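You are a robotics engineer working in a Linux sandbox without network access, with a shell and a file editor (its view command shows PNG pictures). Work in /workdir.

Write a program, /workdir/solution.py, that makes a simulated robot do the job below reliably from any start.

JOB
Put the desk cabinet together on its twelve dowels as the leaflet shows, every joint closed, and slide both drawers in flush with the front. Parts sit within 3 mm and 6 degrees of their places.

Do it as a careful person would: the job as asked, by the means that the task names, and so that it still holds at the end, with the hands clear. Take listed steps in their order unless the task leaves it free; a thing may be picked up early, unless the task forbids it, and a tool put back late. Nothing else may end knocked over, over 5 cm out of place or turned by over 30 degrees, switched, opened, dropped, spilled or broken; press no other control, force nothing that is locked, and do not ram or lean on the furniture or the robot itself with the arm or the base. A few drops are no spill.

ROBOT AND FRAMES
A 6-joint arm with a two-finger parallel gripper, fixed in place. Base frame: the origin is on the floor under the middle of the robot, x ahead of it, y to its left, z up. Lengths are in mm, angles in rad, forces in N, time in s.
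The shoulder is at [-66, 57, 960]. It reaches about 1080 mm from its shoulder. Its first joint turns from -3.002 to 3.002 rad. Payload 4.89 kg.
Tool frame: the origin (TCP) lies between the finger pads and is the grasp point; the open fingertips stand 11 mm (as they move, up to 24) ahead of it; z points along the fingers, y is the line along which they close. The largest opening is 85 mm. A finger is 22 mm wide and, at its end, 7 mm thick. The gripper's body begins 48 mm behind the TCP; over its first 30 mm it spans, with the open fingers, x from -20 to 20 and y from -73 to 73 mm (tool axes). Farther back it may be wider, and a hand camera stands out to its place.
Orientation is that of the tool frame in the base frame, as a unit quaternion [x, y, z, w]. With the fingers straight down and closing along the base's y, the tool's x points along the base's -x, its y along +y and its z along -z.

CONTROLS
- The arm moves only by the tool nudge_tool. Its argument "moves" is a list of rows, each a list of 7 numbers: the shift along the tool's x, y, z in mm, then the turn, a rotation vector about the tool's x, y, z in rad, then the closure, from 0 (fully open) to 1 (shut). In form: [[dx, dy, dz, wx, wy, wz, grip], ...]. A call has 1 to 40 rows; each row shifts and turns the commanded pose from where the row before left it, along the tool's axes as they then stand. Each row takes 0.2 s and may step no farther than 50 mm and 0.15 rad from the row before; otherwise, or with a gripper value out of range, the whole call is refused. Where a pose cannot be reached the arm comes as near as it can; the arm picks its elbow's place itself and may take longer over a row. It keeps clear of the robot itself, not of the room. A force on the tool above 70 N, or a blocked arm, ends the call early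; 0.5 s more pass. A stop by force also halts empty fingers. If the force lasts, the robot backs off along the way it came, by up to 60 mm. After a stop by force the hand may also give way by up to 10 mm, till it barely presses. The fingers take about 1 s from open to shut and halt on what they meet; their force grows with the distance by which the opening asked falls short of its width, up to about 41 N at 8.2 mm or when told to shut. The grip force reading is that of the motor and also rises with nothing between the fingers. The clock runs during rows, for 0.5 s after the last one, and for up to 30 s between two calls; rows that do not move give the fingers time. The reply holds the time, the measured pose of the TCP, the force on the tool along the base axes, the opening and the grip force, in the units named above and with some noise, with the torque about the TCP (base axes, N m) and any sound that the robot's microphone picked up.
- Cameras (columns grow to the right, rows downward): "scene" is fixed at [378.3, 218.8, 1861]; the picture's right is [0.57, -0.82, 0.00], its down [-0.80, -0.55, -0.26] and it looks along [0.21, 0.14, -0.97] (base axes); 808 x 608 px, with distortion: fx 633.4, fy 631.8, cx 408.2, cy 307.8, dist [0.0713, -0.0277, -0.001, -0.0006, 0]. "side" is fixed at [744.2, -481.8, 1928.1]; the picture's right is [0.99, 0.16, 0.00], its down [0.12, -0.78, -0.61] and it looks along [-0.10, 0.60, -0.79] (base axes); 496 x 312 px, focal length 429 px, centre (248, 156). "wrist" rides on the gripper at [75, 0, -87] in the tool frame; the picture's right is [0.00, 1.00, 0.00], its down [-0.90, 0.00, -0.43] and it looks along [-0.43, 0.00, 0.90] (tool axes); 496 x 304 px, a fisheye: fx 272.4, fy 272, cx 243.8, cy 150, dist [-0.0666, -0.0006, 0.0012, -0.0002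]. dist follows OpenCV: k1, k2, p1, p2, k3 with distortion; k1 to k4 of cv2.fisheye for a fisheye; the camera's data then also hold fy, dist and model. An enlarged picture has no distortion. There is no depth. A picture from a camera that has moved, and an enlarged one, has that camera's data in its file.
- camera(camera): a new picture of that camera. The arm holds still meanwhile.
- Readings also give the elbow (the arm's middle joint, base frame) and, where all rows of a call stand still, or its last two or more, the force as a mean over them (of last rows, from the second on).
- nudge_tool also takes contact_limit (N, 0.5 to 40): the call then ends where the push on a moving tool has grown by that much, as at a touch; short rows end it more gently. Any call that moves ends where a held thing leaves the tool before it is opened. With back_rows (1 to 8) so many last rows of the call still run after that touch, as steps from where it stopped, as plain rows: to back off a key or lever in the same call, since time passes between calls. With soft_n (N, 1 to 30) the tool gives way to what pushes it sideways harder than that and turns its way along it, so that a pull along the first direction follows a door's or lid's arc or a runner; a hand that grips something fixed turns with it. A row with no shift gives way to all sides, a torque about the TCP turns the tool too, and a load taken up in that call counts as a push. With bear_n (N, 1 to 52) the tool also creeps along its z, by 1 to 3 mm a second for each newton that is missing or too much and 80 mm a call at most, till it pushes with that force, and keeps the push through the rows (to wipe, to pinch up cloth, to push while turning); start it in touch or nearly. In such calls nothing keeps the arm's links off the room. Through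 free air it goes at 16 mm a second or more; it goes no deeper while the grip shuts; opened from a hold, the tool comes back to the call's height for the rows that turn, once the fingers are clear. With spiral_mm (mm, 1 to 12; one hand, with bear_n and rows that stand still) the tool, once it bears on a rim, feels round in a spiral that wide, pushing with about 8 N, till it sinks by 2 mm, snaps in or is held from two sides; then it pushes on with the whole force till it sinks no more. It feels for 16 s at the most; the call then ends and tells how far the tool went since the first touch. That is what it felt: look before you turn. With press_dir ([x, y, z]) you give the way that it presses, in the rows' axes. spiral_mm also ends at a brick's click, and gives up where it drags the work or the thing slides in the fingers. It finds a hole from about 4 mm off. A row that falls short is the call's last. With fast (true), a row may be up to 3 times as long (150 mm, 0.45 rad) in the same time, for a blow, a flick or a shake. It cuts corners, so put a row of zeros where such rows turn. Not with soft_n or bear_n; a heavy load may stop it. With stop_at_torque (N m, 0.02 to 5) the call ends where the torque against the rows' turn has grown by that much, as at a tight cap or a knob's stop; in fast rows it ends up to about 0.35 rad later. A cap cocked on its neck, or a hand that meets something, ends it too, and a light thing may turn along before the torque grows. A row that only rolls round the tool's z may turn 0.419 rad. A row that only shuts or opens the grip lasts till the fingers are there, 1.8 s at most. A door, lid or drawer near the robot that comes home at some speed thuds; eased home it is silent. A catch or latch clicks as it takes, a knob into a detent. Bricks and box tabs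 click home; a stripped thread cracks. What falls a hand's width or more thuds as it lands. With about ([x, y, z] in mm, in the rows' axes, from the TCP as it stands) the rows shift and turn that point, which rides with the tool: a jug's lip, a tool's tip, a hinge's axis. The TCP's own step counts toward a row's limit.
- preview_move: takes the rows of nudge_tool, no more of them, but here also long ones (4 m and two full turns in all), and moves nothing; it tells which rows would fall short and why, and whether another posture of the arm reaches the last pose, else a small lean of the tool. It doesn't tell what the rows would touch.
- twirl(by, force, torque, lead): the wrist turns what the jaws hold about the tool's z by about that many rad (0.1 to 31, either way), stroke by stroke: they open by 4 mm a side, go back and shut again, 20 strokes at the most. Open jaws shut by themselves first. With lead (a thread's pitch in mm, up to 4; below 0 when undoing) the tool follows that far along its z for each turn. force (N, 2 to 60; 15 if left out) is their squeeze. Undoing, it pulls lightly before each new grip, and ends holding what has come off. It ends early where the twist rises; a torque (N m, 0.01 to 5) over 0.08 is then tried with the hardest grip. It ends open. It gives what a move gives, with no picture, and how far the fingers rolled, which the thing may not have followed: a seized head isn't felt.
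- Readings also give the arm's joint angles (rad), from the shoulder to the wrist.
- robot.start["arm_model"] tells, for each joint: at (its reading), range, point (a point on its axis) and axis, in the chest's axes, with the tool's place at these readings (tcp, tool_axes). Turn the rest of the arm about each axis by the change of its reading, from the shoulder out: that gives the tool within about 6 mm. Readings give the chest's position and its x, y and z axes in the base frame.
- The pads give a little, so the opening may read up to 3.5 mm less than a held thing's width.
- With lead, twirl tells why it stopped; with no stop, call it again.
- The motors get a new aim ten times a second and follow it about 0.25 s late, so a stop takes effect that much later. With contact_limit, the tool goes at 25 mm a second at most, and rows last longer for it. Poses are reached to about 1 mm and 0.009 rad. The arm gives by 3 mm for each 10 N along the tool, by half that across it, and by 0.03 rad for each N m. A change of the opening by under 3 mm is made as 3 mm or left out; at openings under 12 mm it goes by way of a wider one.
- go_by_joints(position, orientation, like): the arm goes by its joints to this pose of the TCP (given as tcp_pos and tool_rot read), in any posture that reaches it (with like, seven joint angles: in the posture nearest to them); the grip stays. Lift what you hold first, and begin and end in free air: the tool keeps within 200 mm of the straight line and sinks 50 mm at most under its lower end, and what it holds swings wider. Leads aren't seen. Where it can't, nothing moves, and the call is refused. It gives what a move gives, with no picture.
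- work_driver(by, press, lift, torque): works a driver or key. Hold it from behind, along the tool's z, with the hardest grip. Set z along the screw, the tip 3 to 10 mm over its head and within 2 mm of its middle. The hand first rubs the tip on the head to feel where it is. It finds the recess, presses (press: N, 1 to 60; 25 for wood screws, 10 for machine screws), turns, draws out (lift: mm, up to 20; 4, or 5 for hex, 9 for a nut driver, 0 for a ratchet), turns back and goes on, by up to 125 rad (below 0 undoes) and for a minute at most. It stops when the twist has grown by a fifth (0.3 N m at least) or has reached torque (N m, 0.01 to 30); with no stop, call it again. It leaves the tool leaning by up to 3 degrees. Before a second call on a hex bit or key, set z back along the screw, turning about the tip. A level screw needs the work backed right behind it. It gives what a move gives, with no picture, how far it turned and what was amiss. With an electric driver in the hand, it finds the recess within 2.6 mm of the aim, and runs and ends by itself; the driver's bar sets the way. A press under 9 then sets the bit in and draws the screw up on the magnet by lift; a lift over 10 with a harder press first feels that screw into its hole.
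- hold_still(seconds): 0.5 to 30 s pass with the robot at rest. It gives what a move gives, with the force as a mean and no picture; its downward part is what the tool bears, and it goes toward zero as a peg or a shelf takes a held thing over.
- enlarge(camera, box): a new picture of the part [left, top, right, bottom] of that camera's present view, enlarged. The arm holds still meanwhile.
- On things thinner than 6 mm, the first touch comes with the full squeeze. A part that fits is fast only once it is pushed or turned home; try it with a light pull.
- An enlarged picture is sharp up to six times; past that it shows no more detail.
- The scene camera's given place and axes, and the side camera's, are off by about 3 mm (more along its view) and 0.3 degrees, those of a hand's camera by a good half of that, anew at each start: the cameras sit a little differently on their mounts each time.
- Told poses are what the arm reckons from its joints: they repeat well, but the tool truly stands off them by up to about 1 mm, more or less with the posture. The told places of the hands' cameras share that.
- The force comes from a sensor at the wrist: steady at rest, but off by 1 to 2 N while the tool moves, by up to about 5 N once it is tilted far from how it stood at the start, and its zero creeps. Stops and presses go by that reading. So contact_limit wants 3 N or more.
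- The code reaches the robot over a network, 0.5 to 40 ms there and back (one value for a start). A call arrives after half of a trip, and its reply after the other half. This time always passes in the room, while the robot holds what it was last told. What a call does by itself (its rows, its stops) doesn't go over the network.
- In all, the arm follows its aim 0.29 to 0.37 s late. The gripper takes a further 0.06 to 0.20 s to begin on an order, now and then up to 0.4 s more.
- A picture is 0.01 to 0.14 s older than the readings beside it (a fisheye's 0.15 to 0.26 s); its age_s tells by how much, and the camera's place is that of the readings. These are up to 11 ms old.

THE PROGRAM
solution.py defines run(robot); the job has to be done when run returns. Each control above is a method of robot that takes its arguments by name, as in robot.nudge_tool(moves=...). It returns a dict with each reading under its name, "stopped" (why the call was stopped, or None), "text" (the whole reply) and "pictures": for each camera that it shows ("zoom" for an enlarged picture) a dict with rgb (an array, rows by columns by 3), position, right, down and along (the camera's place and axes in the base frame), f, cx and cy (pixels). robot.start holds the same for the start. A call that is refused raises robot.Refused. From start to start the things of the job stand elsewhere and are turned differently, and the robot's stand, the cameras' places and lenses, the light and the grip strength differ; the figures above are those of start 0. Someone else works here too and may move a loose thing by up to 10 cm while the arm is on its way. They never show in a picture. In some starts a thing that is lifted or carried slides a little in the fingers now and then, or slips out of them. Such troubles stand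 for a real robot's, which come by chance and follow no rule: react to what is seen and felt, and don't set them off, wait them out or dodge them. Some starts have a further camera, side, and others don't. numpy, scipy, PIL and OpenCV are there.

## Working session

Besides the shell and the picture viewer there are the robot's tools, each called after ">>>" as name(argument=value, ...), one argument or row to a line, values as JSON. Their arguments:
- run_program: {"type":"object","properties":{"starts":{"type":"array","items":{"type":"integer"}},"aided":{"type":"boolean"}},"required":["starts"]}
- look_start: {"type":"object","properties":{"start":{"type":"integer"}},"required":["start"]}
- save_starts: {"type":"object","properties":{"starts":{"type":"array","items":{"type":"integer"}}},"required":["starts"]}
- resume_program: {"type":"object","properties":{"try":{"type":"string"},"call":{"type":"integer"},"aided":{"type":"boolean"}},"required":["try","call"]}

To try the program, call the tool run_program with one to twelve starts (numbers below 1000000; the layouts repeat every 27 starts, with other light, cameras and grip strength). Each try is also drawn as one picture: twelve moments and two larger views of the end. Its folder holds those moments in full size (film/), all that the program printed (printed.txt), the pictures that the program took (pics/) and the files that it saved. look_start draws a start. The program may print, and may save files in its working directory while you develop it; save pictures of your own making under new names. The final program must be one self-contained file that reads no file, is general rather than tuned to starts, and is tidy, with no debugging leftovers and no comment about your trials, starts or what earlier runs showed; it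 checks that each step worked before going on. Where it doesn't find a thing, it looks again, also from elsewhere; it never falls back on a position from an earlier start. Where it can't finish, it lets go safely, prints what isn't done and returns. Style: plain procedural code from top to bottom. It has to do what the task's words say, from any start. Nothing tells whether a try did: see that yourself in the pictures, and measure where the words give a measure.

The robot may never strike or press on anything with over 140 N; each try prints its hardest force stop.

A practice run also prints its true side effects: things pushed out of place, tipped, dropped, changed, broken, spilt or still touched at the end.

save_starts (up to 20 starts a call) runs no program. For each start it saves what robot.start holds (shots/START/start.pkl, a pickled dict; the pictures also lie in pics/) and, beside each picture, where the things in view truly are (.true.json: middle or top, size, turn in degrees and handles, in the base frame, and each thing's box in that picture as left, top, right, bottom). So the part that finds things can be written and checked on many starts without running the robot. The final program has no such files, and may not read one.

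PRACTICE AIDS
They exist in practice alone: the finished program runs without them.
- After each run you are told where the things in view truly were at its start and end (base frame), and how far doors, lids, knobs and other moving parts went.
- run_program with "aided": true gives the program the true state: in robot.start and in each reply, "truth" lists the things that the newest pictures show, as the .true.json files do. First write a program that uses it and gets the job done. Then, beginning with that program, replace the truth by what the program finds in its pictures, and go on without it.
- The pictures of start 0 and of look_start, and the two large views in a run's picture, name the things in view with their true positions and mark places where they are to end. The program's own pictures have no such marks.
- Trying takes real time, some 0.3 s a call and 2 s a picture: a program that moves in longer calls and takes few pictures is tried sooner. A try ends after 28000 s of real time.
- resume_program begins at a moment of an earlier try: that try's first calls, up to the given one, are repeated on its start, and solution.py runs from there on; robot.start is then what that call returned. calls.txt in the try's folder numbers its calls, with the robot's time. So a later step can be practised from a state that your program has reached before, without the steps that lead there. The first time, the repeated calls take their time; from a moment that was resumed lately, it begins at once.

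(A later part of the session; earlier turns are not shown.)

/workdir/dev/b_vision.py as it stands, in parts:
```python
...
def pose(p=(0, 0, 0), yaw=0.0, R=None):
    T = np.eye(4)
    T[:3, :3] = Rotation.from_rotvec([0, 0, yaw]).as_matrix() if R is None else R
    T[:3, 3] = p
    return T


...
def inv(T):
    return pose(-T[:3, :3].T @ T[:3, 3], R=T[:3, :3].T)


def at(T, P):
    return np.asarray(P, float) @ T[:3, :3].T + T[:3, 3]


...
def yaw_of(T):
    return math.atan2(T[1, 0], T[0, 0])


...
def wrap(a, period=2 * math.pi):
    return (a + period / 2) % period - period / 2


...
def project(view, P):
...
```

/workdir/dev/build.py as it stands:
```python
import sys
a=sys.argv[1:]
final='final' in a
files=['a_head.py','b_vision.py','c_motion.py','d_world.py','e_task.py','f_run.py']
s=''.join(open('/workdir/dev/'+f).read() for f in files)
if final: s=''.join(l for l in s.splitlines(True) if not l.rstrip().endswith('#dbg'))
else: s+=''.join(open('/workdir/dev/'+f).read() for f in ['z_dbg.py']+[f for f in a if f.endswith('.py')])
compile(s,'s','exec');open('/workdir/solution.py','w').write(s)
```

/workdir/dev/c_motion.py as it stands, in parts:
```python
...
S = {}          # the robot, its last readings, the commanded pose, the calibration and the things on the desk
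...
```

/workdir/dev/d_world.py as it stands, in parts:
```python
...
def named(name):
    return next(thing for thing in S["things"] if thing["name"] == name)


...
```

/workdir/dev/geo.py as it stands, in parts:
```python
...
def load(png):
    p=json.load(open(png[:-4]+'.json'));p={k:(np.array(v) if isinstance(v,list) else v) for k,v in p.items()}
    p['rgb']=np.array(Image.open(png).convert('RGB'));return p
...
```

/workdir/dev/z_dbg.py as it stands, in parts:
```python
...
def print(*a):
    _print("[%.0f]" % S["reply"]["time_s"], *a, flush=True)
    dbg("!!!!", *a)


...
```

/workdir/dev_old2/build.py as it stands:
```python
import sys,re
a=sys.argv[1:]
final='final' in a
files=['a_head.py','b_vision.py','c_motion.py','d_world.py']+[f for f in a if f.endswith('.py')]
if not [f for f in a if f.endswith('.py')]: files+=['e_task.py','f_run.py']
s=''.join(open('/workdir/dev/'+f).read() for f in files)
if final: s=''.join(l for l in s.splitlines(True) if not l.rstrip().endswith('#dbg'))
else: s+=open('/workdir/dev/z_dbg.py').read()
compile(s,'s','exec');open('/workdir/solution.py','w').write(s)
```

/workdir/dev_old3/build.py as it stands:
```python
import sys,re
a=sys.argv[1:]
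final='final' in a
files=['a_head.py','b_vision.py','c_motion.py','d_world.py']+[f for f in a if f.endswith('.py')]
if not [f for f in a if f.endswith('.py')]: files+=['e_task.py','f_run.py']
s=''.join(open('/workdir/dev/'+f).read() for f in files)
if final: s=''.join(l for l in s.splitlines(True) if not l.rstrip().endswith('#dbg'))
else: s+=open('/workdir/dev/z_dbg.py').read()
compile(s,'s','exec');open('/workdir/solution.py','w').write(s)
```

```bash
cd /workdir; sed -n '147,314p' runs/021_start1/log.txt | cut -c1-260
```

```text
[336] === step 7 middle upright (0,) real 266 cpu 15
[336] pick upright 1 lean 0 room 8.0 [ 0.   0.  58.9]  
[344]   look upright 1 [ 0.9 -0.3  1.1] 7 0.79
[344]   look upright 1 [ 1.7 -1.5 -0.3] 8 0.97
[348]   gripped 17.9 [-0.4  0.9  0.3]
[356]   in hand upright 1 [-0.3  0.   0.2] [ 0.2  2.4 -0.7] 0.94
[356]   look base [0.3 0.3 0.2] -7 0.82
[356]   look base [0.3 0.3 0.2] -7 0.82
[361]   lowered -0.1 [0.2 0. ]
[368]   touch -0.31
[370]        press -0.31 [-0.4  0.4 19. ]
[371]   pressed -0.31
[372] === step 8 bring the cabinet within reach (False,) real 297 cpu 15
[372] === step 9 outer upright (-108.0,) real 297 cpu 15
[372] pick upright 2 lean 0 room 8.0 [ 0.   0.  58.9]  
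[381]   look upright 2 [ 0.3 -0.2  1.3] 6 0.8
[381]   look upright 2 [ 1.4 -1.4 -0.2] 6 0.97
[385]   gripped 17.9 [-0.4  1.3  0.3]
[393]   in hand upright 2 [-0.3  0.2  0.2] [ 0.6  1.5 -0.6] 0.94
[393]   look base [-0.   0.1 -0.1] -1 0.83
[393]   look base [-0.   0.1 -0.1] -1 0.83
[397]   lowered 17.4 [0.5 0.4]
[399]        press 17.28 [1.9 1.9 5.1]
[401]        press 12.18 [ 0.3  0.7 -0.2]
[403]        press 9.18 [-0.6 -0.3 -0.7]
[404]        press 5.98 [-0.1 -0.7 -1.1]
[406]        press 3.58 [-0.3 -0.2 -1.6]
[408]        press 0.38 [-0.3 -1.1 -0.8]
[410]        press -0.32 [-1.1 -1.5  4.1]
[417]   touch -0.41
[419]        press -0.41 [ 0.5  1.6 19.5]
[420]   pressed -0.51
[421] === step 10 outer upright (108.0,) real 351 cpu 15
[421] pick upright 3 lean 0 room 7.6 [ 0.   0.  58.9]  
[428]   look upright 3 [ 1.9 -0.  -0.2] -6 0.69
[428]   look upright 3 [ 2.1 -0.4 -0.1] 5 0.97
[432]   gripped 17.9 [-0.1  0.1  1.6]
[437]   in hand upright 3 [-0.1  0.2  0.2] [ 0.5  1.3 -1.7] 0.95
[437]   look base [-0.3 -0.3  0.4] 1 0.78
[437]   look base [-0.3 -0.3  0.4] 1 0.78
[437]   look base [-0.3 -0.3  0.4] 1 0.78
[442]   lowered 0.0 [0.2 0.2]
[449]   touch -0.31
[451]        press -0.31 [-0.9  0.6 19.2]
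[452]   pressed -0.41
[452] === step 11 make room for the drawers (True,) real 385 cpu 16
[452] === step 12 back panel (-54.0,) real 385 cpu 16
[452] pick back panel 2 lean 0 room 7.9 [ 0.   0.  68.9]  
[462]   look rack [ 0.5 -0.6  0.8] 4 0.4
[462]   look rack [ 3.  -0.2  0.2] 6 0.91
[462]   seat back panel 2 [-0.   0.1  0.1] [-1.9 -2.   1. ] 0.88
[466]   gripped 3.9 [-0.3  1.   0.1]
[472]   in hand back panel 2 [-0.2 -0.  -0.3] [-0.1 -0.3 -0.2] 0.95
[472]   look base [ 0.4  0.  -0.8] 1 0.84
[472]   look base [ 0.4  0.  -0.8] 1 0.84
[472]   seat upright 2 [-0.1  0.2  0.2] [-0.7  1.1  2.4] 0.85
[472]   seat upright 1 [-0.3 -0.5 -0.1] [0.7 2.  1.2] 0.93
[488]   lowered 0.3 [ 0.3 -0.2]
[494]   touch -0.41
[496]        press -0.41 [ 0.   0.6 16.2]
[497]   pressed -0.41
[498] === step 13 back panel (54.0,) real 432 cpu 16
[498] pick back panel 1 lean 10 room 7.9 [ 4.1  0.  68.5]  
[505]   look rack [ 0.2 -0.1 -0.4] -2 0.95
[505]   seat back panel 1 [0.1 0.  0. ] [-0.5 -2.  -0.3] 0.97
[509]   gripped 3.9 [-0.5  0.8  0.4]
[515]   in hand back panel 1 [-0.1 -0.  -0.4] [-1.   1.2  0.1] 0.89
[515]   look base [-0.4 -0.2  0. ] -1 0.86
[515]   look base [-0.4 -0.2  0. ] -1 0.86
[515]   seat upright 1 [0.1 0.3 0.1] [-2.3 -0.1 -1.3] 0.94
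[515]   seat upright 3 [ 0.1  0.  -0.1] [-0.2 -2.2  1.1] 0.92
[531]   lowered 4.4 [-0.4  0. ]
[533]        press 4.34 [-2.   1.6  8.1]
[534]   in hand back panel 1 [-0. -0. -0.] [-0.  11.  -0.1] 0.57
[534]   in hand back panel 1 [-0.1 -0.  -1.5] [ -0.  -80.6  -0. ] 0.91
[534]   retreat 4 4
[551]   in hand back panel 1 [0.  0.  0.1] [-1.5 -9.6  0.5] 0.61
[551]   in hand back panel 1 [0.2 0.  6.1] [-0.6 83.1  0.5] 0.88
[551]   look base [ 0.1 -0.2 -0.1] -1 0.87
[551]   look base [ 0.1 -0.2 -0.1] -1 0.87
[551]   seat upright 1 [-0.  -0.1  0. ] [-1.4 -0.1  0.8] 0.93
[551]   seat upright 3 [ 0.1  0.1 -0.1] [ 0.5 -1.4  3.1] 0.87
[566]   lowered -0.1 [-0.2 -0.3]
[573]   touch -0.41
[575]        press -0.61 [ 0.5  0.4 15.6]
[576]   pressed -0.41
[577] === step 14 upper dowel (-108.0, -40.0, True) real 522 cpu 17
[577] pick dowel 7 lean 0 room 5.6 [ 0.  0. 41.]  
[585]   look dowel block [0.1 0.2 0.4] 0 0.84
[585]   look dowel block [0.1 0.2 0.4] 0 0.84
[585]   seat dowel 7 [-0.1 -0.3  0.1] [ 0.7 -0.1 -0. ] 0.76
[590]   gripped 9.9 [0.  0.2 0.5]
[594]   in hand dowel 7 [0.  0.1 0.2] [1.2 5.4 0. ] 0.94
[594]   look base [ 0.2  0.7 -0.8] 0 0.86
[594]   look base [ 0.2  0.7 -0.8] 0 0.86
[594]   seat upright 2 [ 0.7  0.1 -0.1] [-1.5 -7.4 -0.5] 0.93
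[598]   lowered 6.7 [0.2 0.3]
[599]        press 6.36 [-0.8  0.1  5.1]
[601]        press 4.56 [-0.3  0.2  5.4]
[603]        press 4.16 [-0.2 -0.8 10.5]
[604]        press 4.16 [1.1 1.1 8.9]
[607]        press 4.16 [-2.  -1.3  9.9]
[608]        press 2.76 [ 1.7  1.2 11.6]
[610]        press 2.66 [ 1.   0.5 14.4]
[611]   in hand dowel 7 [-0.  0. -0.] [-0.   0.2  0. ] 0.95
[617]   touch 13.36
[619]        press 11.06 [ 0.1  0.1 16.4]
[621]        press 2.16 [ 1.2  0.8 19.8]
[622]        press -1.04 [ 0.5  0.8 33.2]
[624]   pressed -0.74
[624] === step 15 upper dowel (-108.0, 40.0, True) real 587 cpu 18
[624] pick dowel 8 lean 0 room 5.6 [ 0.  0. 41.]  
[630]   look dowel block [-0.1 -0.   0.3] 0 0.82
[630]   look dowel block [-0.1 -0.   0.3] 0 0.82
[630]   seat dowel 8 [ 0.  -0.3  0. ] [ 0.6  0.3 -0. ] 0.76
[634]   gripped 9.9 [0.  0.8 0.1]
[638]      mv {} p [675.7 566.5 889.1] F [0.  0.5 0.1] M [-0.08, 0.0, -0.01] w 0.0 heard: thud / stopped in row 9: the held thing left the tool; the commanded pose is now the measured one
[638] !!!! upper dowel: the dowel 8 slipped in the fingers
[648]   check leaflet [-1.  -0.4  0. ] 0.99
[648]   check top [ 0.  -0.   0.9] 0.92
[648]   check base [-1.1  0.3  1.7] 0.78
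[648]   check drawer 1 [-1.1  0.1 -0.5] 0.93
[648]   check drawer 2 [-1.3  0.1 -0.7] 0.93
[648]   check dowel block [-0.9  2.   0.8] 0.87
[648]   check rack [-3.5  0.1  2.2] 0.91
[650]     guess dowel 8 [637.4 581.6 755.6] [-10.2  33.3  93.7] 0.76 0.76 23
[650]     guess dowel 8 [637.4 581.6 755.6] [-10.2  33.3  93.7] 0.76 0.76 23
[650]     guess dowel 8 [637.5 581.1 756.1] [ -6.3 -35.6  93.2] 0.76 0.76 22
[650]     guess dowel 8 [637.5 581.1 756.1] [ -6.3 -35.6  93.2] 0.76 0.76 22
[650]     guess dowel 8 [637.3 586.5 755.6] [13.5 -0.8 99.1] 0.67 0.67 22
[650]     guess dowel 8 [637.3 586.5 755.6] [13.5 -0.8 99.1] 0.67 0.67 22
[661]     inspected dowel 8 [635.3 592.7 734.4] [-8.4 25.9 96.2] 0.54 0.54 [24, 24, 21, 21, 17, 17, 17, 17]
[671]     inspected dowel 8 [496.5 487.5 748.7] [ 7.8 59.3 80.1] 0.62 0.4 [0, 8, 0, 16]
[675]     guess dowel 8 [635.5 582.9 748.1] [-68.1  73.2  -1.9] 0.9 0.9 43
[675]     guess dowel 8 [635.5 582.9 748.1] [-68.1  73.2  -1.9] 0.9 0.9 43
[675]     guess dowel 8 [635.3 582.7 748.6] [-24.7  96.9   1.3] 0.9 0.9 42
[675]     guess dowel 8 [635.3 582.7 748.6] [-24.7  96.9   1.3] 0.9 0.9 42
[675]     guess dowel 8 [635.5 583.  747.9] [-47.9  87.8  -2. ] 0.9 0.9 42
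[675]     guess dowel 8 [635.5 583.  747.9] [-47.9  87.8  -2. ] 0.9 0.9 42
[684]     inspected dowel 8 [636.2 583.9 746.3] [-66.3  74.9   0.2] 0.91 0.91 [52, 52, 51, 51, 51, 51, 51, 51]
[688]   check leaflet [-1.  -0.4  0. ] 0.99
[688]   check top [ 0.  -0.1  1.1] 0.92
[688]   check base [-1.1  0.3  1.8] 0.78
[688]   check drawer 1 [-1.1  0.1 -0.6] 0.93
[688]   check drawer 2 [-1.2  0.1 -0.9] 0.93
[688]   check dowel block [-0.8  1.8  1.2] 0.87
[688]   check rack [-3.4  0.1  2.1] 0.91
[688]   check dowel 8 [-0.8  2.3  0. ] 0.9
[688] move dowel 8 from [636.  599.9 745.5] to [552.2 606.  745.5] [0. 1. 0.] None
[688] pick dowel 8 lean 50 room 3.6 [13.6 18.3 16. ]  pinch
[699]   look dowel 8 [ 0.  -0.2  0. ] 6 0.49
[699]   look dowel 8 [-0.9 -0.2 -0.1] 0 0.94
[703]   gripped 32.0 [-0.1  1.   3. ]
[708]   in hand dowel 8 [0.  0.2 0.4] [-0.5  1.4 -0.4] 0.92
[714] pick dowel 8 lean 50 room 3.0 [ 0.  18.8 38.3]  pinch
[732]   look dowel 8 [-0.2 -0.4  0. ] -33 0.38
[732]   look dowel 8 [ 0.1 -1.3 -0. ] 1 0.85
[737]   gripped 9.7 [-1.   0.8  1.1]
[745]   in hand dowel 8 [-0.   0.1  0. ] [-0.3 -4.2 -0.1] 0.75
[745]   in hand dowel 8 [-0.2  0.1  5.1] [  -0.5 -211.3   -0.2] 0.82
[745]   look base [ 0.3 -0.5 -0.2] 2 0.88
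[745]   look base [ 0.3 -0.5 -0.2] 2 0.88
[745]   seat upright 2 [-0.4 -0.1 -0.3] [-1.1  6.5 -0.3] 0.91
[749]   lowered -1.3 [-0.3 -0.4]
[759]   touch -0.19
[761]        press -0.39 [-0.2 -0.1 18.1]
[762]   pressed -0.19
[762] === step 16 upper dowel (0.0, -40.0, True) real 696 cpu 28
```

```bash
cd /workdir; sed -n '314,620p' runs/021_start1/log.txt | grep -v "check \|  seat upr\|   press " | cut -c1-220 | uniq
```

```text
[762] === step 16 upper dowel (0.0, -40.0, True) real 696 cpu 28
[762] pick dowel 1 lean 0 room 5.6 [ 0.  0. 41.]  
[767]   look dowel block [ 0.  -0.1  0.6] 1 0.82
[767]   seat dowel 1 [-0.2 -0.2  0. ] [ 0.5  0.3 -0. ] 0.78
[772]   gripped 9.9 [0.1 0.4 0. ]
[776]   in hand dowel 1 [0.  0.1 0.2] [-3.4  5.7 -0. ] 0.9
[776]   look base [-0.4  0.4 -0.1] -2 0.88
[780]   lowered 7.6 [-0.   0.4]
[794]   in hand dowel 1 [-0. -0. -0.] [ 0.   0.2 -0. ] 0.94
[800]   touch 13.65
[807]   pressed -0.25
[808] === step 17 upper dowel (0.0, 40.0, True) real 768 cpu 29
[808] pick dowel 2 lean 0 room 5.6 [ 0.  0. 41.]  
[814]   look dowel block [ 0.2 -0.1  0.7] 1 0.82
[814]   seat dowel 2 [-0.1 -0.3  0. ] [ 0.6 -0.2 -0. ] 0.78
[818]   gripped 9.9 [-0.9  0.9 -0.1]
[823]   in hand dowel 2 [0.  0.1 0.4] [1.  3.6 0. ] 0.84
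[823]   in hand dowel 2 [-0.   0.   0.6] [ 0.1  1.2 -0. ] 0.86
[823]   look base [-0.3 -0.   0.2] 1 0.84
[826]   lowered 7.3 [0.6 0. ]
[841]   in hand dowel 2 [ 0.  -0.   0.1] [-0.   0.7 -0. ] 0.79
[841]   in hand dowel 2 [-0.   0.1 -0.2] [-0.1 34.   0. ] 0.78
[847]   touch 13.96
[854]   pressed -0.24
[855] === step 18 upper dowel (108.0, -40.0, True) real 847 cpu 30
[855] pick dowel 3 lean 0 room 5.6 [ 0.  0. 41.]  
[861]   look dowel block [-0.1  0.4  0.2] -1 0.82
[861]   seat dowel 3 [-0.1 -0.2  0. ] [ 0.5 -0.3 -0. ] 0.75
[865]   gripped 9.9 [-0.4  1.1  0.2]
[870]   in hand dowel 3 [0.  0.  0.4] [-1.6  5.1 -0. ] 0.82
[870]   in hand dowel 3 [0.  0.1 0.9] [ 0.2 -2.1 -0. ] 0.76
[870]   look base [ 0.1 -0.1  0.1] 1 0.82
[875]   lowered -1.3 [ 0.1 -0.1]
[882]   touch -0.23
[885]   pressed -0.23
[886] === step 19 upper dowel (108.0, 40.0, True) real 878 cpu 31
[886] pick dowel 4 lean 0 room 5.6 [ 0.  0. 41.]  
[893]   look dowel block [-0.2 -0.2  0.5] 0 0.82
[893]   seat dowel 4 [ 0.  -0.3  0. ] [ 0.7  0.3 -0. ] 0.73
[898]   gripped 9.9 [-0.4  0.3  0.1]
[903]   in hand dowel 4 [ 0.   0.1 -0. ] [-0.1  4.  -0. ] 0.97
[903]   look base [-0.2  0.   0.1] 0 0.77
[908]   lowered -2.2 [0.3 0.1]
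[915]   touch 1.33
[920]   pressed -0.47
[921] === step 20 top () real 917 cpu 32
[921] pick top lean 0 room 8.4 [-10.    0.   43.8]  
[928]   look top [-0.2 -2.3 -0.2] 7 0.86
[933]   gripped 43.9 [-0.3  0.4  0. ]
[939]   in hand top [-0.7  0.1  0.5] [-1.4  1.4 -0.9] 0.85
[939]   look base [-0.2  0.3 -0.3] -1 0.84
[944]   lowered 9.4 [ 0.1 -0.5]
[962]   touch -0.51
[965]   pressed -0.61
[974]   touch -0.51
[977]   pressed -0.51
[977] === step 21 drawer (-54.0,) real 1038 cpu 32
[983]   look drawer 1 [ 0.5  0.  -0.8] 5 0.91
[983] front colour 0.9156871
[986]   look base [ 0.  -0.1 -0.4] 2 0.87
[986]   base alone [ 0.2 -0.  -0.1] 1 0.94
[986]   seat top [-0.5  0.7 -0.2] [ 4.3  0.1 -2.1] 0.92
[986] pick yellow drawer lean 0 room 4.1 [  0.  -51.5  68. ]  
[993]   look yellow drawer [-0.2 -1.  -0.3] -1 0.96
[998]   gripped 12.0 [-1.5 -0.2  1.6]
[1004]   in hand yellow drawer [-0.4  0.  -0.1] [-3.8  4.4  0.1] 0.93
[1004]   look base [ 1.1  0.8 -0.9] 1 0.79
[1004]   look base [ 1.1  0.9 -0.9] 1 0.79
[1012]   drawer depth 78.4 [-0.5  0.1 -0.8]
[1023]   look base [-0.7 -0.7 -0.2] -2 0.89
[1023]   base alone [ 0.1 -0.3 -0.1] 3 0.92
[1023]   seat top [-0.2  0.3 -0. ] [ 1.7  0.5 -1.5] 0.92
[1023]   seat yellow drawer [-0.4  1.7 -0.4] [ 1.4  1.9 -2.1] 0.88
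[1023]   proud 35.16
[1032]   look base [-0.2  0.1  0.1] -1 0.87
[1032]   base alone [-0.2  0.3 -0.1] -3 0.91
[1032]   seat top [0.2 0.1 0.1] [ 2.6 -0.2  2.1] 0.88
[1032]   seat yellow drawer [ 0.3 -1.  -0.6] [ 4.8 -0.2  7.4] 0.92
[1032]   proud 5.31
[1040]   look base [-0.2 -0.3  0.1] 0 0.88
[1040]   base alone [-0.   0.1 -0.1] 0 0.94
[1040]   seat top [0.  0.1 0.2] [ 1.4 -0.4 -0.9] 0.89
[1040]   seat yellow drawer [ 0.1 -0.  -0.4] [ 3.1  0.  -1.2] 0.94
[1040]   proud 0.85
[1040] === step 22 drawer (54.0,) real 1102 cpu 34
[1042]   look base [-0.4  0.9 -0.6] -4 0.81
[1042]   look base [-0.4  0.9 -0.6] -4 0.8
[1042]   base alone [ 0.9 -0.5 -0. ] 3 0.93
[1042]   seat top [ 0.3 -0.1  0.3] [1.  1.7 1.9] 0.89
[1049] move teal drawer from [1039.5  268.5  740.5] to [900.  260.  740.5] [0. 0. 1.] None
[1049] pick teal drawer lean 20 room 8.0 [ -8.2 -51.5  66.6]  
[1059]   look teal drawer [ 0.   0.1 -0.1] 4 0.94
[1063]   gripped 12.0 [0.6 0.3 0.6]
[1068]   in hand teal drawer [-0.4  0.1 -0.5] [-4.   3.5  1.2] 0.87
[1073] pick teal drawer lean 0 room 4.2 [  0.  -51.5  68. ]  
[1078]   look teal drawer [ 0.1 -0.3 -0. ] 0 0.14
[1078]   look teal drawer [-1.1 -3.3  0.1] -4 0.15
[1078]   look teal drawer [-20.4  -7.   -0.1] -26 0.25
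[1078] !!!! drawer: the teal drawer is not where it was seen
[1092]     guess teal drawer [904.5 337.8 766.1] [  0.4   0.7 100. ] 0.98 0.98 192
[1092]     guess teal drawer [905.1 339.  769.1] [  1.6 -19.9  98. ] 0.81 0.81 157
[1092]     guess teal drawer [911.3 358.2 769.4] [  0.    2.9 100. ] 0.68 0.68 132
[1124]     inspected teal drawer [904.6 337.1 769.4] [ -0.5   0.2 100. ] 0.82 0.82 [331, 331, 113, 113, 202, 202, 43, 43]
[1129]   look base [-0.2 -0.3 -0.1] 0 0.9
[1129]   base alone [ 0.1  0.1 -0. ] -1 0.94
[1129]   seat top [-0.1 -0.1 -0.2] [-5.2  2.6  3. ] 0.89
[1129] pick teal drawer lean 0 room 4.3 [  0.  -51.5  68. ]  
[1133]   look teal drawer [ 0.4 -0.1 -0.1] -1 0.96
[1138]   gripped 12.0 [-0.6  0.8 -0.4]
[1143]   in hand teal drawer [-0.5  0.  -0.2] [-3.9  3.4 -0.9] 0.93
[1143]   look base [ 1.2 -1.1  0.1] -5 0.83
[1143]   look base [ 1.2 -1.2  0.2] -6 0.83
[1151]   drawer depth 78.0 [-0.2  0.4 -1.3]
[1161]   look base [-1.2  1.1  0.2] 6 0.88
[1161]   look base [-1.2  1.1  0.1] 6 0.88
[1161]   base alone [ 0.  -0.1  0. ] -1 0.91
[1161]   seat top [-0.   0.1  0.2] [ 1.1 -0.3 -0. ] 0.88
[1161]   seat teal drawer [ 0.7  0.6 -0.4] [ 4.3  0.8 -6.3] 0.87
[1161]   proud 36.67
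[1170]   look base [ 0.4  0.2 -0.1] 0 0.86
[1170]   base alone [-0.1  0.  -0. ] 1 0.89
[1170]   seat top [ 0.   0.2 -0. ] [ 3.  -1.1  0.3] 0.87
[1170]   seat teal drawer [-0.8 -0.7 -0.5] [ 6.8  0.2 10.1] 0.93
[1170]   proud 4.7
[1178]   look base [-0.3 -0.   0.1] 0 0.88
[1178]   base alone [-0.   0.1 -0. ] 1 0.9
[1178]   seat top [0.  0.  0.1] [ 1.6  0.3 -0.2] 0.88
[1178]   seat teal drawer [-0.  -0.3 -0.2] [ 1.6  1.2 -4.2] 0.96
[1178]   proud 1.44
[1178] === step 23 put the rack back () real 1236 cpu 59
[1181]   look base [-0.3  0.1  0. ] 0 0.83
[1181]   base alone [ 0.3  0.3 -0. ] 2 0.91
[1181]   seat top [-0.3  0.1 -0.2] [ 2.3 -0.5 -3.4] 0.88
[1181]   seat yellow drawer [-0.   0.2 -0.3] [ 0.3  0.1 -2.5] 0.96
[1181]   proud 0.6
[1183]   look base [ 0.  -0.2 -0.3] -2 0.84
[1183]   base alone [ 0.  -0.4 -0.1] -1 0.91
[1183]   seat top [ 0.2  0.1 -0. ] [ 0.1 -0.4  2.4] 0.89
[1183]   seat teal drawer [-0.1  0.1 -0.2] [ 0.9  0.4 -1.1] 0.95
[1183]   proud 1.35
[1191]   look base [0.2 0.  0.4] -1 0.89
[1191]   base alone [-0.1  0.2 -0. ] 0 0.92
[1191]   seat top [ 0.  -0.1  0.2] [-0.2  1.   1.1] 0.89
[1191]   seat teal drawer [ 0.  -0.  -0.1] [-0.4  0.7  0.2] 0.96
[1191]   proud 1.25
[1193]   look base [-0.3 -0.   0.1] 2 0.86
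[1193]   base alone [ 0.   0.3 -0. ] 1 0.91
[1193]   seat top [-0.2  0.  -0. ] [ 2.1 -1.1 -3.5] 0.88
[1193]   seat yellow drawer [ 0.   0.1 -0.2] [-0.5 -0.1 -0.3] 0.96
[1193]   proud 0.52
[1196]   look base [ 0.2 -0.1 -0.3] -1 0.86
[1196]   base alone [ 0.  -0.3 -0. ] -1 0.91
[1196]   seat top [ 0.2 -0.   0. ] [-1.6  0.4  2.3] 0.89
[1196]   seat teal drawer [-0.1 -0.  -0.1] [-0.5  0.   0.3] 0.95
[1196]   proud 1.27
[1203]   look base [ 0.1 -0.2 -0.1] -1 0.87
[1203]   base alone [-0.2 -0.1 -0.1] 0 0.9
[1203]   seat top [ 0.   0.1 -0.1] [ 0.6 -1.  -0. ] 0.89
[1203]   seat teal drawer [-0.  -0.3 -0.1] [ 0.3 -0.   1.1] 0.96
[1203]   proud 0.69
[1206]   look base [-0.1  0.1 -0.1] 1 0.87
[1206]   base alone [ 0.   0.2 -0.1] 0 0.89
[1206]   seat top [-0.2  0.1 -0.2] [ 0.5  0.2 -1.2] 0.88
[1206]   seat yellow drawer [-0.   0.  -0.2] [-0.2  0.2  2.2] 0.95
[1206]   proud 0.47
[1208]   look base [0.2 0.2 0.1] 0 0.86
[1208]   base alone [-0.  -0.2 -0. ] -1 0.9
[1208]   seat top [ 0.2 -0.   0.3] [-0.5  0.5  1.9] 0.89
[1208]   seat teal drawer [ 0. -0. -0.] [-0.9 -0.2 -0.1] 0.96
[1208]   proud 0.71
[1208] === step 25 clear the hand () real 1263 cpu 61
[1214] !!!! The cabinet is together and both drawers are in.
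```

```bash
cd /workdir; ls runs/021_start1 | grep -v "^f[0-9]\|^state"; ls runs/021_start1/film; ls runs/021_start1/pics | tail -5; du -sh runs/021_start1 runs; df -h . | tail -1; cat runs/021_start1/printed.txt
```

```text
calls.txt
cases.pkl
film
film.png
log.txt
pics
printed.txt
solution.py
00_0s.png
01_39s.png
02_103s.png
03_147s.png
04_204s.png
05_320s.png
06_449s.png
07_684s.png
08_768s.png
09_899s.png
10_1091s.png
11_1214s.png
750_zoom.png
752_zoom.json
752_zoom.png
754_zoom.json
754_zoom.png
107M	runs/021_start1
451M	runs
/dev/vda        252G  2.0G   80G   3% /
[241] lower dowel: the dowel 6 slipped in the fingers
[638] upper dowel: the dowel 8 slipped in the fingers
[1078] drawer: the teal drawer is not where it was seen
[1214] The cabinet is together and both drawers are in.
```

```bash
cd /workdir; ls shots/0 shots/0/pics; python3 -c "
import json;d=json.load(open('shots/0/pics/'+[f for f in __import__('os').listdir('shots/0/pics') if 'scene' in f and 'true' in f][0]));print(type(d));
for t in (d if isinstance(d,list) else d.get('things',d)): print(t)" | cut -c1-250
```

```text
shots/0:
pics
start.pkl

shots/0/pics:
000_scene.json
000_scene.png
000_scene.true.json
000_side.json
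000_side.png
000_side.true.json
000_wrist.json
000_wrist.png
000_wrist.true.json
<class 'dict'>
{'name': 'cabinet base', 'centre': [684.0, 550.0, 750.0], 'size': [234.0, 130.0, 21.0], 'yaw': 41.0, 'tilt': 0, 'foot_top_z': [740.0, 761.0], 'box': [316, 165, 399, 293]}
{'name': 'beech dowel', 'centre': [372.0, 603.0, 762.0], 'size': [10.0, 10.0, 32.0], 'yaw': -57.0, 'tilt': 0, 'foot_top_z': [746.0, 778.0], 'box': [222, 342, 231, 350]}
{'name': 'beech dowel', 'centre': [394.0, 570.0, 762.0], 'size': [10.0, 10.0, 32.0], 'yaw': -57.0, 'tilt': 0, 'foot_top_z': [746.0, 778.0], 'box': [245, 343, 254, 350]}
{'name': 'beech dowel', 'centre': [416.0, 536.0, 762.0], 'size': [10.0, 10.0, 32.0], 'yaw': -57.0, 'tilt': 0, 'foot_top_z': [746.0, 778.0], 'box': [268, 343, 277, 351]}
{'name': 'beech dowel', 'centre': [438.0, 503.0, 762.0], 'size': [10.0, 10.0, 32.0], 'yaw': -57.0, 'tilt': 0, 'foot_top_z': [746.0, 778.0], 'box': [291, 344, 300, 352]}
{'name': 'beech dowel', 'centre': [405.0, 625.0, 762.0], 'size': [10.0, 10.0, 32.0], 'yaw': -57.0, 'tilt': 0, 'foot_top_z': [746.0, 778.0], 'box': [224, 320, 233, 328]}
{'name': 'beech dowel', 'centre': [427.0, 592.0, 762.0], 'size': [10.0, 10.0, 32.0], 'yaw': -57.0, 'tilt': 0, 'foot_top_z': [746.0, 778.0], 'box': [247, 321, 256, 329]}
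{'name': 'beech dowel', 'centre': [449.0, 558.0, 762.0], 'size': [10.0, 10.0, 32.0], 'yaw': -57.0, 'tilt': 0, 'foot_top_z': [746.0, 778.0], 'box': [270, 321, 279, 329]}
{'name': 'beech dowel', 'centre': [471.0, 525.0, 762.0], 'size': [10.0, 10.0, 32.0], 'yaw': -57.0, 'tilt': 0, 'foot_top_z': [746.0, 778.0], 'box': [293, 321, 301, 329]}
{'name': 'beech dowel', 'centre': [439.0, 647.0, 762.0], 'size': [10.0, 10.0, 32.0], 'yaw': -57.0, 'tilt': 0, 'foot_top_z': [746.0, 778.0], 'box': [226, 298, 235, 306]}
{'name': 'beech dowel', 'centre': [461.0, 614.0, 762.0], 'size': [10.0, 10.0, 32.0], 'yaw': -57.0, 'tilt': 0, 'foot_top_z': [746.0, 778.0], 'box': [249, 298, 257, 307]}
{'name': 'beech dowel', 'centre': [483.0, 580.0, 762.0], 'size': [10.0, 10.0, 32.0], 'yaw': -57.0, 'tilt': 0, 'foot_top_z': [746.0, 778.0], 'box': [272, 299, 280, 308]}
{'name': 'beech dowel', 'centre': [505.0, 547.0, 762.0], 'size': [10.0, 10.0, 32.0], 'yaw': -57.0, 'tilt': 0, 'foot_top_z': [746.0, 778.0], 'box': [295, 300, 302, 308]}
{'name': 'cabinet upright', 'centre': [775.0, 267.0, 770.0], 'size': [18.0, 130.0, 60.0], 'yaw': -30.0, 'tilt': 0, 'foot_top_z': [740.0, 800.0], 'box': [489, 231, 537, 307]}
{'name': 'cabinet upright', 'centre': [579.0, 408.0, 770.0], 'size': [18.0, 130.0, 60.0], 'yaw': 61.0, 'tilt': 0, 'foot_top_z': [740.0, 800.0], 'box': [350, 289, 421, 337]}
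{'name': 'cabinet upright', 'centre': [1025.0, 124.0, 770.0], 'size': [18.0, 130.0, 60.0], 'yaw': 132.0, 'tilt': 0, 'foot_top_z': [740.0, 800.0], 'box': [633, 165, 673, 245]}
```

```bash
cd /workdir; cat >> dev/z_dbg.py <<'EOF'


def dbg_final():
    robot, base = S["robot"], named("base")
    if "truth" not in robot.start or base["T"] is None:
        return
    seen = {}
    for p in [(-54, -60, 60), (54, -60, 60), (-54, 55, 60), (54, 55, 60), (-108, 0, 60), (108, 0, 60), (0, 0, 60)]:
        u, v = project(S["overview"], at(base["T"], p))
        for t in robot.enlarge(camera="scene", box=[int(u - 12), int(v - 9), int(u + 12), int(v + 9)]).get("truth", []):
            seen[t["name"], tuple(t["centre"])] = t
    b = [t for t in seen.values() if t["name"] == "cabinet base"]
    T = pose(np.r_[b[0]["centre"][:2], 740], yaw_of(base["T"])) if b else base["T"]
    lines = {}
    for key in sorted(seen):
        t = seen[key]
        lines.setdefault(t["name"], []).append("(%.0f %.0f %.0f y%.0f t%s)" % (*at(inv(T), t["centre"]), math.degrees(wrap(math.radians(t["yaw"]) - yaw_of(T), math.pi)), t.get("tilt")))
    for name in lines:
        if "dowel" in name:
            print("TRUE", name, len(lines[name]), sorted(set(l.split()[2] for l in lines[name])))
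        else:
            print("TRUE", name, " ".join(lines[name]))


_run = run


def run(robot):
    _run(robot)
    dbg_final()
EOF
python3 dev/build.py
```

```text
(no output)
```

>>> run_program(
  starts=[5,6,2,3],
  aided=true,
)

```text
start 5: the program ran to its end; ended at 1567 s after 830 calls; force stops 0; side effects: none; picture: runs/022_start5/film.png
truly, at the start (base frame, mm): cabinet base middle [744.0, 427.0, 750.0], turned 135.0 degrees; beech dowel middle [413.0, 524.0, 762.0], turned -47.0 degrees; beech dowel middle [440.0, 495.0, 762.0], turned -47.0 degrees; beech dowel middle [467.0, 466.0, 762.0], turned -47.0 degrees; beech dowel middle [494.0, 436.0, 762.0], turned -47.0 degrees; beech dowel middle [442.0, 552.0, 762.0], turned -47.0 degrees; beech dowel middle [470.0, 522.0, 762.0], turned -47.0 degrees; beech dowel middle [497.0, 493.0, 762.0], turned -47.0 degrees; beech dowel middle [524.0, 463.0, 762.0], turned -47.0 degrees; beech dowel middle [472.0, 579.0, 762.0], turned -47.0 degrees; beech dowel middle [499.0, 549.0, 762.0], turned -47.0 degrees; beech dowel middle [526.0, 520.0, 762.0], turned -47.0 degrees; beech dowel middle [553.0, 490.0, 762.0], turned -47.0 degrees; cabinet upright middle [931.0, -66.0, 770.0], turned -126.0 degrees; cabinet upright middle [834.0, 236.0, 770.0], turned 126.0 degrees; cabinet upright middle [831.0, 132.0, 770.0], turned -40.0 degrees
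truly, at the end (base frame, mm): cabinet base middle [656.0, 324.0, 750.0], turned 137.0 degrees; cabinet upright middle [576.0, 397.0, 791.0], turned -43.0 degrees; cabinet upright middle [735.0, 251.0, 791.0], turned 137.0 degrees; cabinet upright middle [656.0, 324.0, 791.0], turned -43.0 degrees; thin back panel middle [657.0, 245.0, 786.0], turned -43.0 degrees; yellow drawer middle [708.0, 301.0, 790.0], turned 138.0 degrees; thin back panel middle [579.0, 320.0, 786.0], turned -43.0 degrees; teal drawer middle [630.0, 376.0, 790.0], turned 137.0 degrees; cabinet top middle [656.0, 324.0, 843.0], turned 137.0 degrees
[455] back panel: the back panel 1 slipped in the fingers
[1261] drawer: the teal drawer slipped in the fingers
[1412] put the rack back: the rack slipped in the fingers
[1524] check the drawers: the drawers do not stay flush
[1566] The cabinet is together and both drawers are in.
[1566] TRUE beech dowel 12 ['24', '77']
[1566] TRUE cabinet base (0 0 10 y-0 t0)
[1566] TRUE cabinet upright (108 0 51 y-0 t0) (0 0 51 y-0 t0) (-108 0 51 y-0 t0)

start 6: the program ran to its end; ended at 1121 s after 643 calls; force stops 1, the hardest at 70 N; side effects: none; picture: runs/022_start6/film.png
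truly, at the start (base frame, mm): cabinet base middle [758.0, 506.0, 750.0], turned 130.0 degrees; beech dowel middle [453.0, 454.0, 762.0], turned -35.0 degrees; beech dowel middle [486.0, 432.0, 762.0], turned -35.0 degrees; beech dowel middle [519.0, 409.0, 762.0], turned -35.0 degrees; beech dowel middle [551.0, 386.0, 762.0], turned -35.0 degrees; beech dowel middle [476.0, 487.0, 762.0], turned -35.0 degrees; beech dowel middle [508.0, 465.0, 762.0], turned -35.0 degrees; beech dowel middle [541.0, 442.0, 762.0], turned -35.0 degrees; beech dowel middle [574.0, 419.0, 762.0], turned -35.0 degrees; beech dowel middle [498.0, 520.0, 762.0], turned -35.0 degrees; beech dowel middle [531.0, 497.0, 762.0], turned -35.0 degrees; beech dowel middle [564.0, 475.0, 762.0], turned -35.0 degrees; beech dowel middle [597.0, 452.0, 762.0], turned -35.0 degrees; cabinet upright middle [685.0, 351.0, 770.0], turned -124.0 degrees; cabinet upright middle [677.0, 234.0, 770.0], turned 27.0 degrees; cabinet upright middle [819.0, 219.0, 770.0], turned -162.0 degrees
truly, at the end (base frame, mm): cabinet base middle [682.0, 385.0, 750.0], turned 60.0 degrees; cabinet upright middle [628.0, 291.0, 791.0], turned -120.0 degrees; cabinet upright middle [682.0, 385.0, 791.0], turned 60.0 degrees; cabinet upright middle [736.0, 478.0, 791.0], turned -120.0 degrees; thin back panel middle [606.0, 367.0, 786.0], turned 60.0 degrees; yellow drawer middle [671.0, 328.0, 790.0], turned 59.0 degrees; thin back panel middle [661.0, 459.0, 786.0], turned 60.0 degrees; teal drawer middle [727.0, 421.0, 790.0], turned 60.0 degrees; cabinet top middle [681.0, 385.0, 843.0], turned 60.0 degrees
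[332] lower dowel: the arm stopped in row 3: the force on the tool passed its limit at 70 N (the readings are from after the stop); the commanded pose is now the measured one
[1120] The cabinet is together and both drawers are in.
[1120] TRUE beech dowel 10 ['24', '25', '77']
[1120] TRUE cabinet base (0 0 10 y0 t0)
[1120] TRUE cabinet upright (-108 -0 51 y0 t0) (0 0 51 y0 t0) (108 -0 51 y0 t0)
[1120] TRUE thin back panel (-54 57 46 y0 t4)
[1120] TRUE yellow drawer (-55 -19 50 y-1 t0)

start 2: the program ran to its end; ended at 1184 s after 749 calls; force stops 0; side effects: none; picture: runs/022_start2/film.png
truly, at the start (base frame, mm): cabinet base middle [704.0, 285.0, 750.0], turned 23.0 degrees; beech dowel middle [442.0, 408.0, 762.0], turned -50.0 degrees; beech dowel middle [468.0, 377.0, 762.0], turned -50.0 degrees; beech dowel middle [494.0, 346.0, 762.0], turned -50.0 degrees; beech dowel middle [520.0, 316.0, 762.0], turned -50.0 degrees; beech dowel middle [473.0, 433.0, 762.0], turned -50.0 degrees; beech dowel middle [499.0, 403.0, 762.0], turned -50.0 degrees; beech dowel middle [525.0, 372.0, 762.0], turned -50.0 degrees; beech dowel middle [550.0, 341.0, 762.0], turned -50.0 degrees; beech dowel middle [504.0, 459.0, 762.0], turned -50.0 degrees; beech dowel middle [529.0, 428.0, 762.0], turned -50.0 degrees; beech dowel middle [555.0, 398.0, 762.0], turned -50.0 degrees; beech dowel middle [581.0, 367.0, 762.0], turned -50.0 degrees; cabinet upright middle [756.0, 110.0, 770.0], turned 160.0 degrees; cabinet upright middle [851.0, 30.0, 770.0], turned 154.0 degrees; cabinet upright middle [1077.0, -98.0, 770.0], turned -45.0 degrees
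truly, at the end (base frame, mm): cabinet base middle [701.0, 283.0, 750.0], turned 23.0 degrees; cabinet upright middle [700.0, 284.0, 791.0], turned -157.0 degrees; cabinet upright middle [601.0, 242.0, 791.0], turned -157.0 degrees; cabinet upright middle [800.0, 325.0, 791.0], turned 23.0 degrees; thin back panel middle [629.0, 315.0, 786.0], turned 23.0 degrees; yellow drawer middle [659.0, 244.0, 790.0], turned 23.0 degrees; thin back panel middle [729.0, 355.0, 786.0], turned 23.0 degrees; teal drawer middle [758.0, 285.0, 790.0], turned 23.0 degrees; cabinet top middle [701.0, 284.0, 843.0], turned -157.0 degrees
[1002] drawer: the teal drawer did not go into its bay
[1048] drawer: the teal drawer did not go into its bay
[1184] The cabinet is together and both drawers are in.
[1184] TRUE beech dowel 12 ['24', '77']
[1184] TRUE cabinet base (0 0 10 y0 t0)
[1184] TRUE cabinet upright (-108 1 51 y0 t0) (-1 1 51 y0 t0) (108 0 51 y0 t0)

start 3: the program ran to its end; ended at 1073 s after 648 calls; force stops 0; side effects: none; picture: runs/022_start3/film.png
truly, at the start (base frame, mm): cabinet base middle [690.0, 381.0, 750.0], turned 36.0 degrees; beech dowel middle [369.0, 531.0, 762.0], turned -24.0 degrees; beech dowel middle [405.0, 515.0, 762.0], turned -24.0 degrees; beech dowel middle [442.0, 499.0, 762.0], turned -24.0 degrees; beech dowel middle [479.0, 483.0, 762.0], turned -24.0 degrees; beech dowel middle [385.0, 568.0, 762.0], turned -24.0 degrees; beech dowel middle [421.0, 552.0, 762.0], turned -24.0 degrees; beech dowel middle [458.0, 536.0, 762.0], turned -24.0 degrees; beech dowel middle [495.0, 520.0, 762.0], turned -24.0 degrees; beech dowel middle [401.0, 605.0, 762.0], turned -24.0 degrees; beech dowel middle [437.0,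 589.0, 762.0], turned -24.0 degrees; beech dowel middle [474.0, 573.0, 762.0], turned -24.0 degrees; beech dowel middle [511.0, 557.0, 762.0], turned -24.0 degrees; cabinet upright middle [805.0, 263.0, 770.0], turned -54.0 degrees; cabinet upright middle [847.0, 166.0, 770.0], turned -63.0 degrees; cabinet upright middle [870.0, 26.0, 770.0], turned -122.0 degrees
truly, at the end (base frame, mm): cabinet base middle [689.0, 382.0, 750.0], turned 35.0 degrees; cabinet upright middle [689.0, 382.0, 791.0], turned -145.0 degrees; cabinet upright middle [601.0, 319.0, 791.0], turned -144.0 degrees; cabinet upright middle [778.0, 444.0, 791.0], turned -145.0 degrees; thin back panel middle [613.0, 395.0, 786.0], turned 35.0 degrees; yellow drawer middle [657.0, 334.0, 790.0], turned 35.0 degrees; thin back panel middle [700.0, 459.0, 786.0], turned 35.0 degrees; teal drawer middle [744.0, 396.0, 790.0], turned 35.0 degrees; cabinet top middle [689.0, 382.0, 843.0], turned -145.0 degrees
[1073] The cabinet is together and both drawers are in.
[1073] TRUE beech dowel 12 ['24', '77']
[1073] TRUE cabinet base (0 0 10 y-0 t0)
[1073] TRUE cabinet upright (-108 -0 51 y1 t0) (0 0 51 y-0 t0) (108 -1 51 y-0 t0)
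```

```bash
cd /workdir; for s in 5 6 2 3; do echo == $s; grep "!!!!" runs/022_start$s/log.txt | cut -c1-150; tail -1 <(grep "=== step" runs/022_start$s/log.txt); done
```

```text
== 5
[455] !!!! back panel: the back panel 1 slipped in the fingers
[1261] !!!! drawer: the teal drawer slipped in the fingers
[1412] !!!! put the rack back: the rack slipped in the fingers
[1524] !!!! check the drawers: the drawers do not stay flush
[1566] !!!! The cabinet is together and both drawers are in.
[1566] !!!! TRUE beech dowel 12 ['24', '77']
[1566] !!!! TRUE cabinet base (0 0 10 y-0 t0)
[1566] !!!! TRUE cabinet upright (108 0 51 y-0 t0) (0 0 51 y-0 t0) (-108 0 51 y-0 t0)
[1555] === step 25 clear the hand () real 1641 cpu 100
== 6
[332] !!!! lower dowel: the arm stopped in row 3: the force on the tool passed its limit at 70 N (the readings are from after the stop); the commanded
[1120] !!!! The cabinet is together and both drawers are in.
[1120] !!!! TRUE beech dowel 10 ['24', '25', '77']
[1120] !!!! TRUE cabinet base (0 0 10 y0 t0)
[1120] !!!! TRUE cabinet upright (-108 -0 51 y0 t0) (0 0 51 y0 t0) (108 -0 51 y0 t0)
[1120] !!!! TRUE thin back panel (-54 57 46 y0 t4)
[1120] !!!! TRUE yellow drawer (-55 -19 50 y-1 t0)
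[1114] === step 25 clear the hand () real 1522 cpu 29
== 2
[1002] !!!! drawer: the teal drawer did not go into its bay
[1048] !!!! drawer: the teal drawer did not go into its bay
[1184] !!!! The cabinet is together and both drawers are in.
[1184] !!!! TRUE beech dowel 12 ['24', '77']
[1184] !!!! TRUE cabinet base (0 0 10 y0 t0)
[1184] !!!! TRUE cabinet upright (-108 1 51 y0 t0) (-1 1 51 y0 t0) (108 0 51 y0 t0)
[1178] === step 25 clear the hand () real 1582 cpu 29
== 3
[1073] !!!! The cabinet is together and both drawers are in.
[1073] !!!! TRUE beech dowel 12 ['24', '77']
[1073] !!!! TRUE cabinet base (0 0 10 y-0 t0)
[1073] !!!! TRUE cabinet upright (-108 -0 51 y1 t0) (0 0 51 y-0 t0) (108 -1 51 y-0 t0)
[1066] === step 25 clear the hand () real 1408 cpu 27
```

```bash
cd /workdir; awk '/=== step 6 /,/=== step 7 /' runs/022_start6/log.txt | grep -v "  check " | cut -c1-300 | uniq; awk '/=== step 5 /,/=== step 6 /' runs/022_start6/log.txt | cut -c1-300 | uniq
```

```text
[276] === step 6 lower dowel (108.0, 40.0, False) real 239 cpu 12
[276] pick dowel 7 lean 0 room 5.6 [ 0.  0. 41.]  
[282]   look dowel block [0.  0.1 0.2] 0 0.8
[282]   seat dowel 7 [-0.1 -0.2  0.1] [ 0.6 -0.3 -0. ] 0.69
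[287]   gripped 9.9 [0.2 0.4 0. ]
[291]   in hand dowel 7 [ 0.  -0.5  0.2] [-1.9 -1.  -0. ] 0.94
[291]   look base [-0.2 -0.1 -0.8] -2 0.89
[295]   lowered 7.5 [-0.1 -0.1]
[297]        press 7.46 [-1.  -0.4  5.6]
[299]        press 7.36 [-0.5  0.9  8.5]
[317]      mv {'bear_n': 10, 'spiral_mm': 3, 'press_dir': [-0.0014047826603168368, 0.0018961257007074918, 0.9999972156426269]} p [658.7 562.6 793.9] F [1.9 6.5 7.1] M [0.1, -0.04, 0.04] w 9.6 the tool went since the first touch: [2.1, 0.8, -6.9]
[318]   lowered 0.6 [-0.1 -0.2]
[324]   touch 6.96
[327]        press 6.66 [-1.7  0.5 19.1]
[329]        press 6.06 [-2.9 -3.  36.4]
[330]        press 3.56 [-4.7 -4.8 42.7]
[332]        press 3.16 [-5.4 -6.  47.6]
[332]      mv {} p [654.5 558.1 804.2] F [-0.2 -0.5  2.7] M [-0.05, 0.08, 0.02] w 0.0 stops so far: 1, the hardest at 70 N / stopped in row 3: the force on the tool passed its limit at 70 N (the readings are from after the stop); the commanded pose is now the measured one
[332] !!!! lower dowel: the arm stopped in row 3: the force on the tool passed its limit at 70 N (the readings are from after the stop); the commanded pose is now the measured one
[337]      mv {'contact_limit': 15} p [655.1 558.7 837.4] F [-0.3  0.5 -0.9] M [-0.09, -0.03, 0.01] w 0.0 stops so far: 1, the hardest at 70 N
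[341]      mv {} p [  64.4  517.8 1007. ] F [ 0.7  0.7 -1. ] M [-0.1, 0.13, 0.01] w 0.0 stops so far: 1, the hardest at 70 N
[343]      mv {} p [  64.6  517.8 1007.8] F [ 0.7  0.3 -0.7] M [-0.04, 0.13, 0.0] w 0.0 stops so far: 1, the hardest at 70 N
[348]      mv {} p [656.8 561.4 819.9] F [ 0.3  0.5 -0.1] M [-0.08, 0.06, 0.02] w 0.0 stops so far: 1, the hardest at 70 N
[350]      mv {'contact_limit': 4} p [656.9 561.6 804.3] F [0.1 0.  0.4] M [-0.01, 0.05, 0.03] w 0.0 stops so far: 1, the hardest at 70 N
[350]   touch 0.76
[352]      mv {} p [656.8 561.6 803.9] F [-0.1  0.9 19.5] M [0.01, 0.13, 0.02] w 0.0 stops so far: 1, the hardest at 70 N
[352]        press 0.56 [-0.2  0.9 19.1]
[355]      mv {} p [657.  561.5 803.3] F [-1.  -1.1 37.1] M [-0.12, 0.12, 0.02] w 0.0 stops so far: 1, the hardest at 70 N
[355]        press -0.04 [-1.1 -1.1 36.7]
[356]      mv {} p [657.3 561.6 803.9] F [-0.3  0.1  2.6] M [-0.08, 0.07, 0.02] w 0.0 stops so far: 1, the hardest at 70 N
[356]   pressed 0.36
[357]      mv {} p [657.2 561.5 815.3] F [ 0.2  0.4 -0.7] M [-0.08, 0.05, 0.0] w 0.0 stops so far: 1, the hardest at 70 N
[357] === step 7 middle upright (0,) real 317 cpu 13
[235] === step 5 lower dowel (108.0, -40.0, False) real 205 cpu 11
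[235] pick dowel 8 lean 0 room 5.6 [ 0.  0. 41.]  
[242]   look dowel block [ 0.2  0.4 -0.2] -1 0.81
[242]   seat dowel 8 [-0.1 -0.1  0. ] [ 0.4 -0.5 -0. ] 0.71
[247]   gripped 9.9 [-0.2  0.6 -0.2]
[252]   in hand dowel 8 [ 0.  -0.5  0.2] [-0.9 -6.6  0. ] 0.91
[252]   look base [ 0.3  0.2 -0.6] 0 0.81
[256]   lowered 4.6 [0.7 0.1]
[258]        press 4.32 [0.5 0.8 7.5]
[260]        press 1.92 [ 1.2 -0.1 11.3]
[261]        press 0.52 [-0.7  0.9 12.8]
[263]        press -0.88 [-0.1  0.2 12.8]
[270]   touch 3.66
[272]        press 0.16 [-0.5 -0.1 11.9]
[274]        press -0.04 [-1.   1.8 27.8]
[275]   pressed 0.16
[276] === step 6 lower dowel (108.0, 40.0, False) real 239 cpu 12
```

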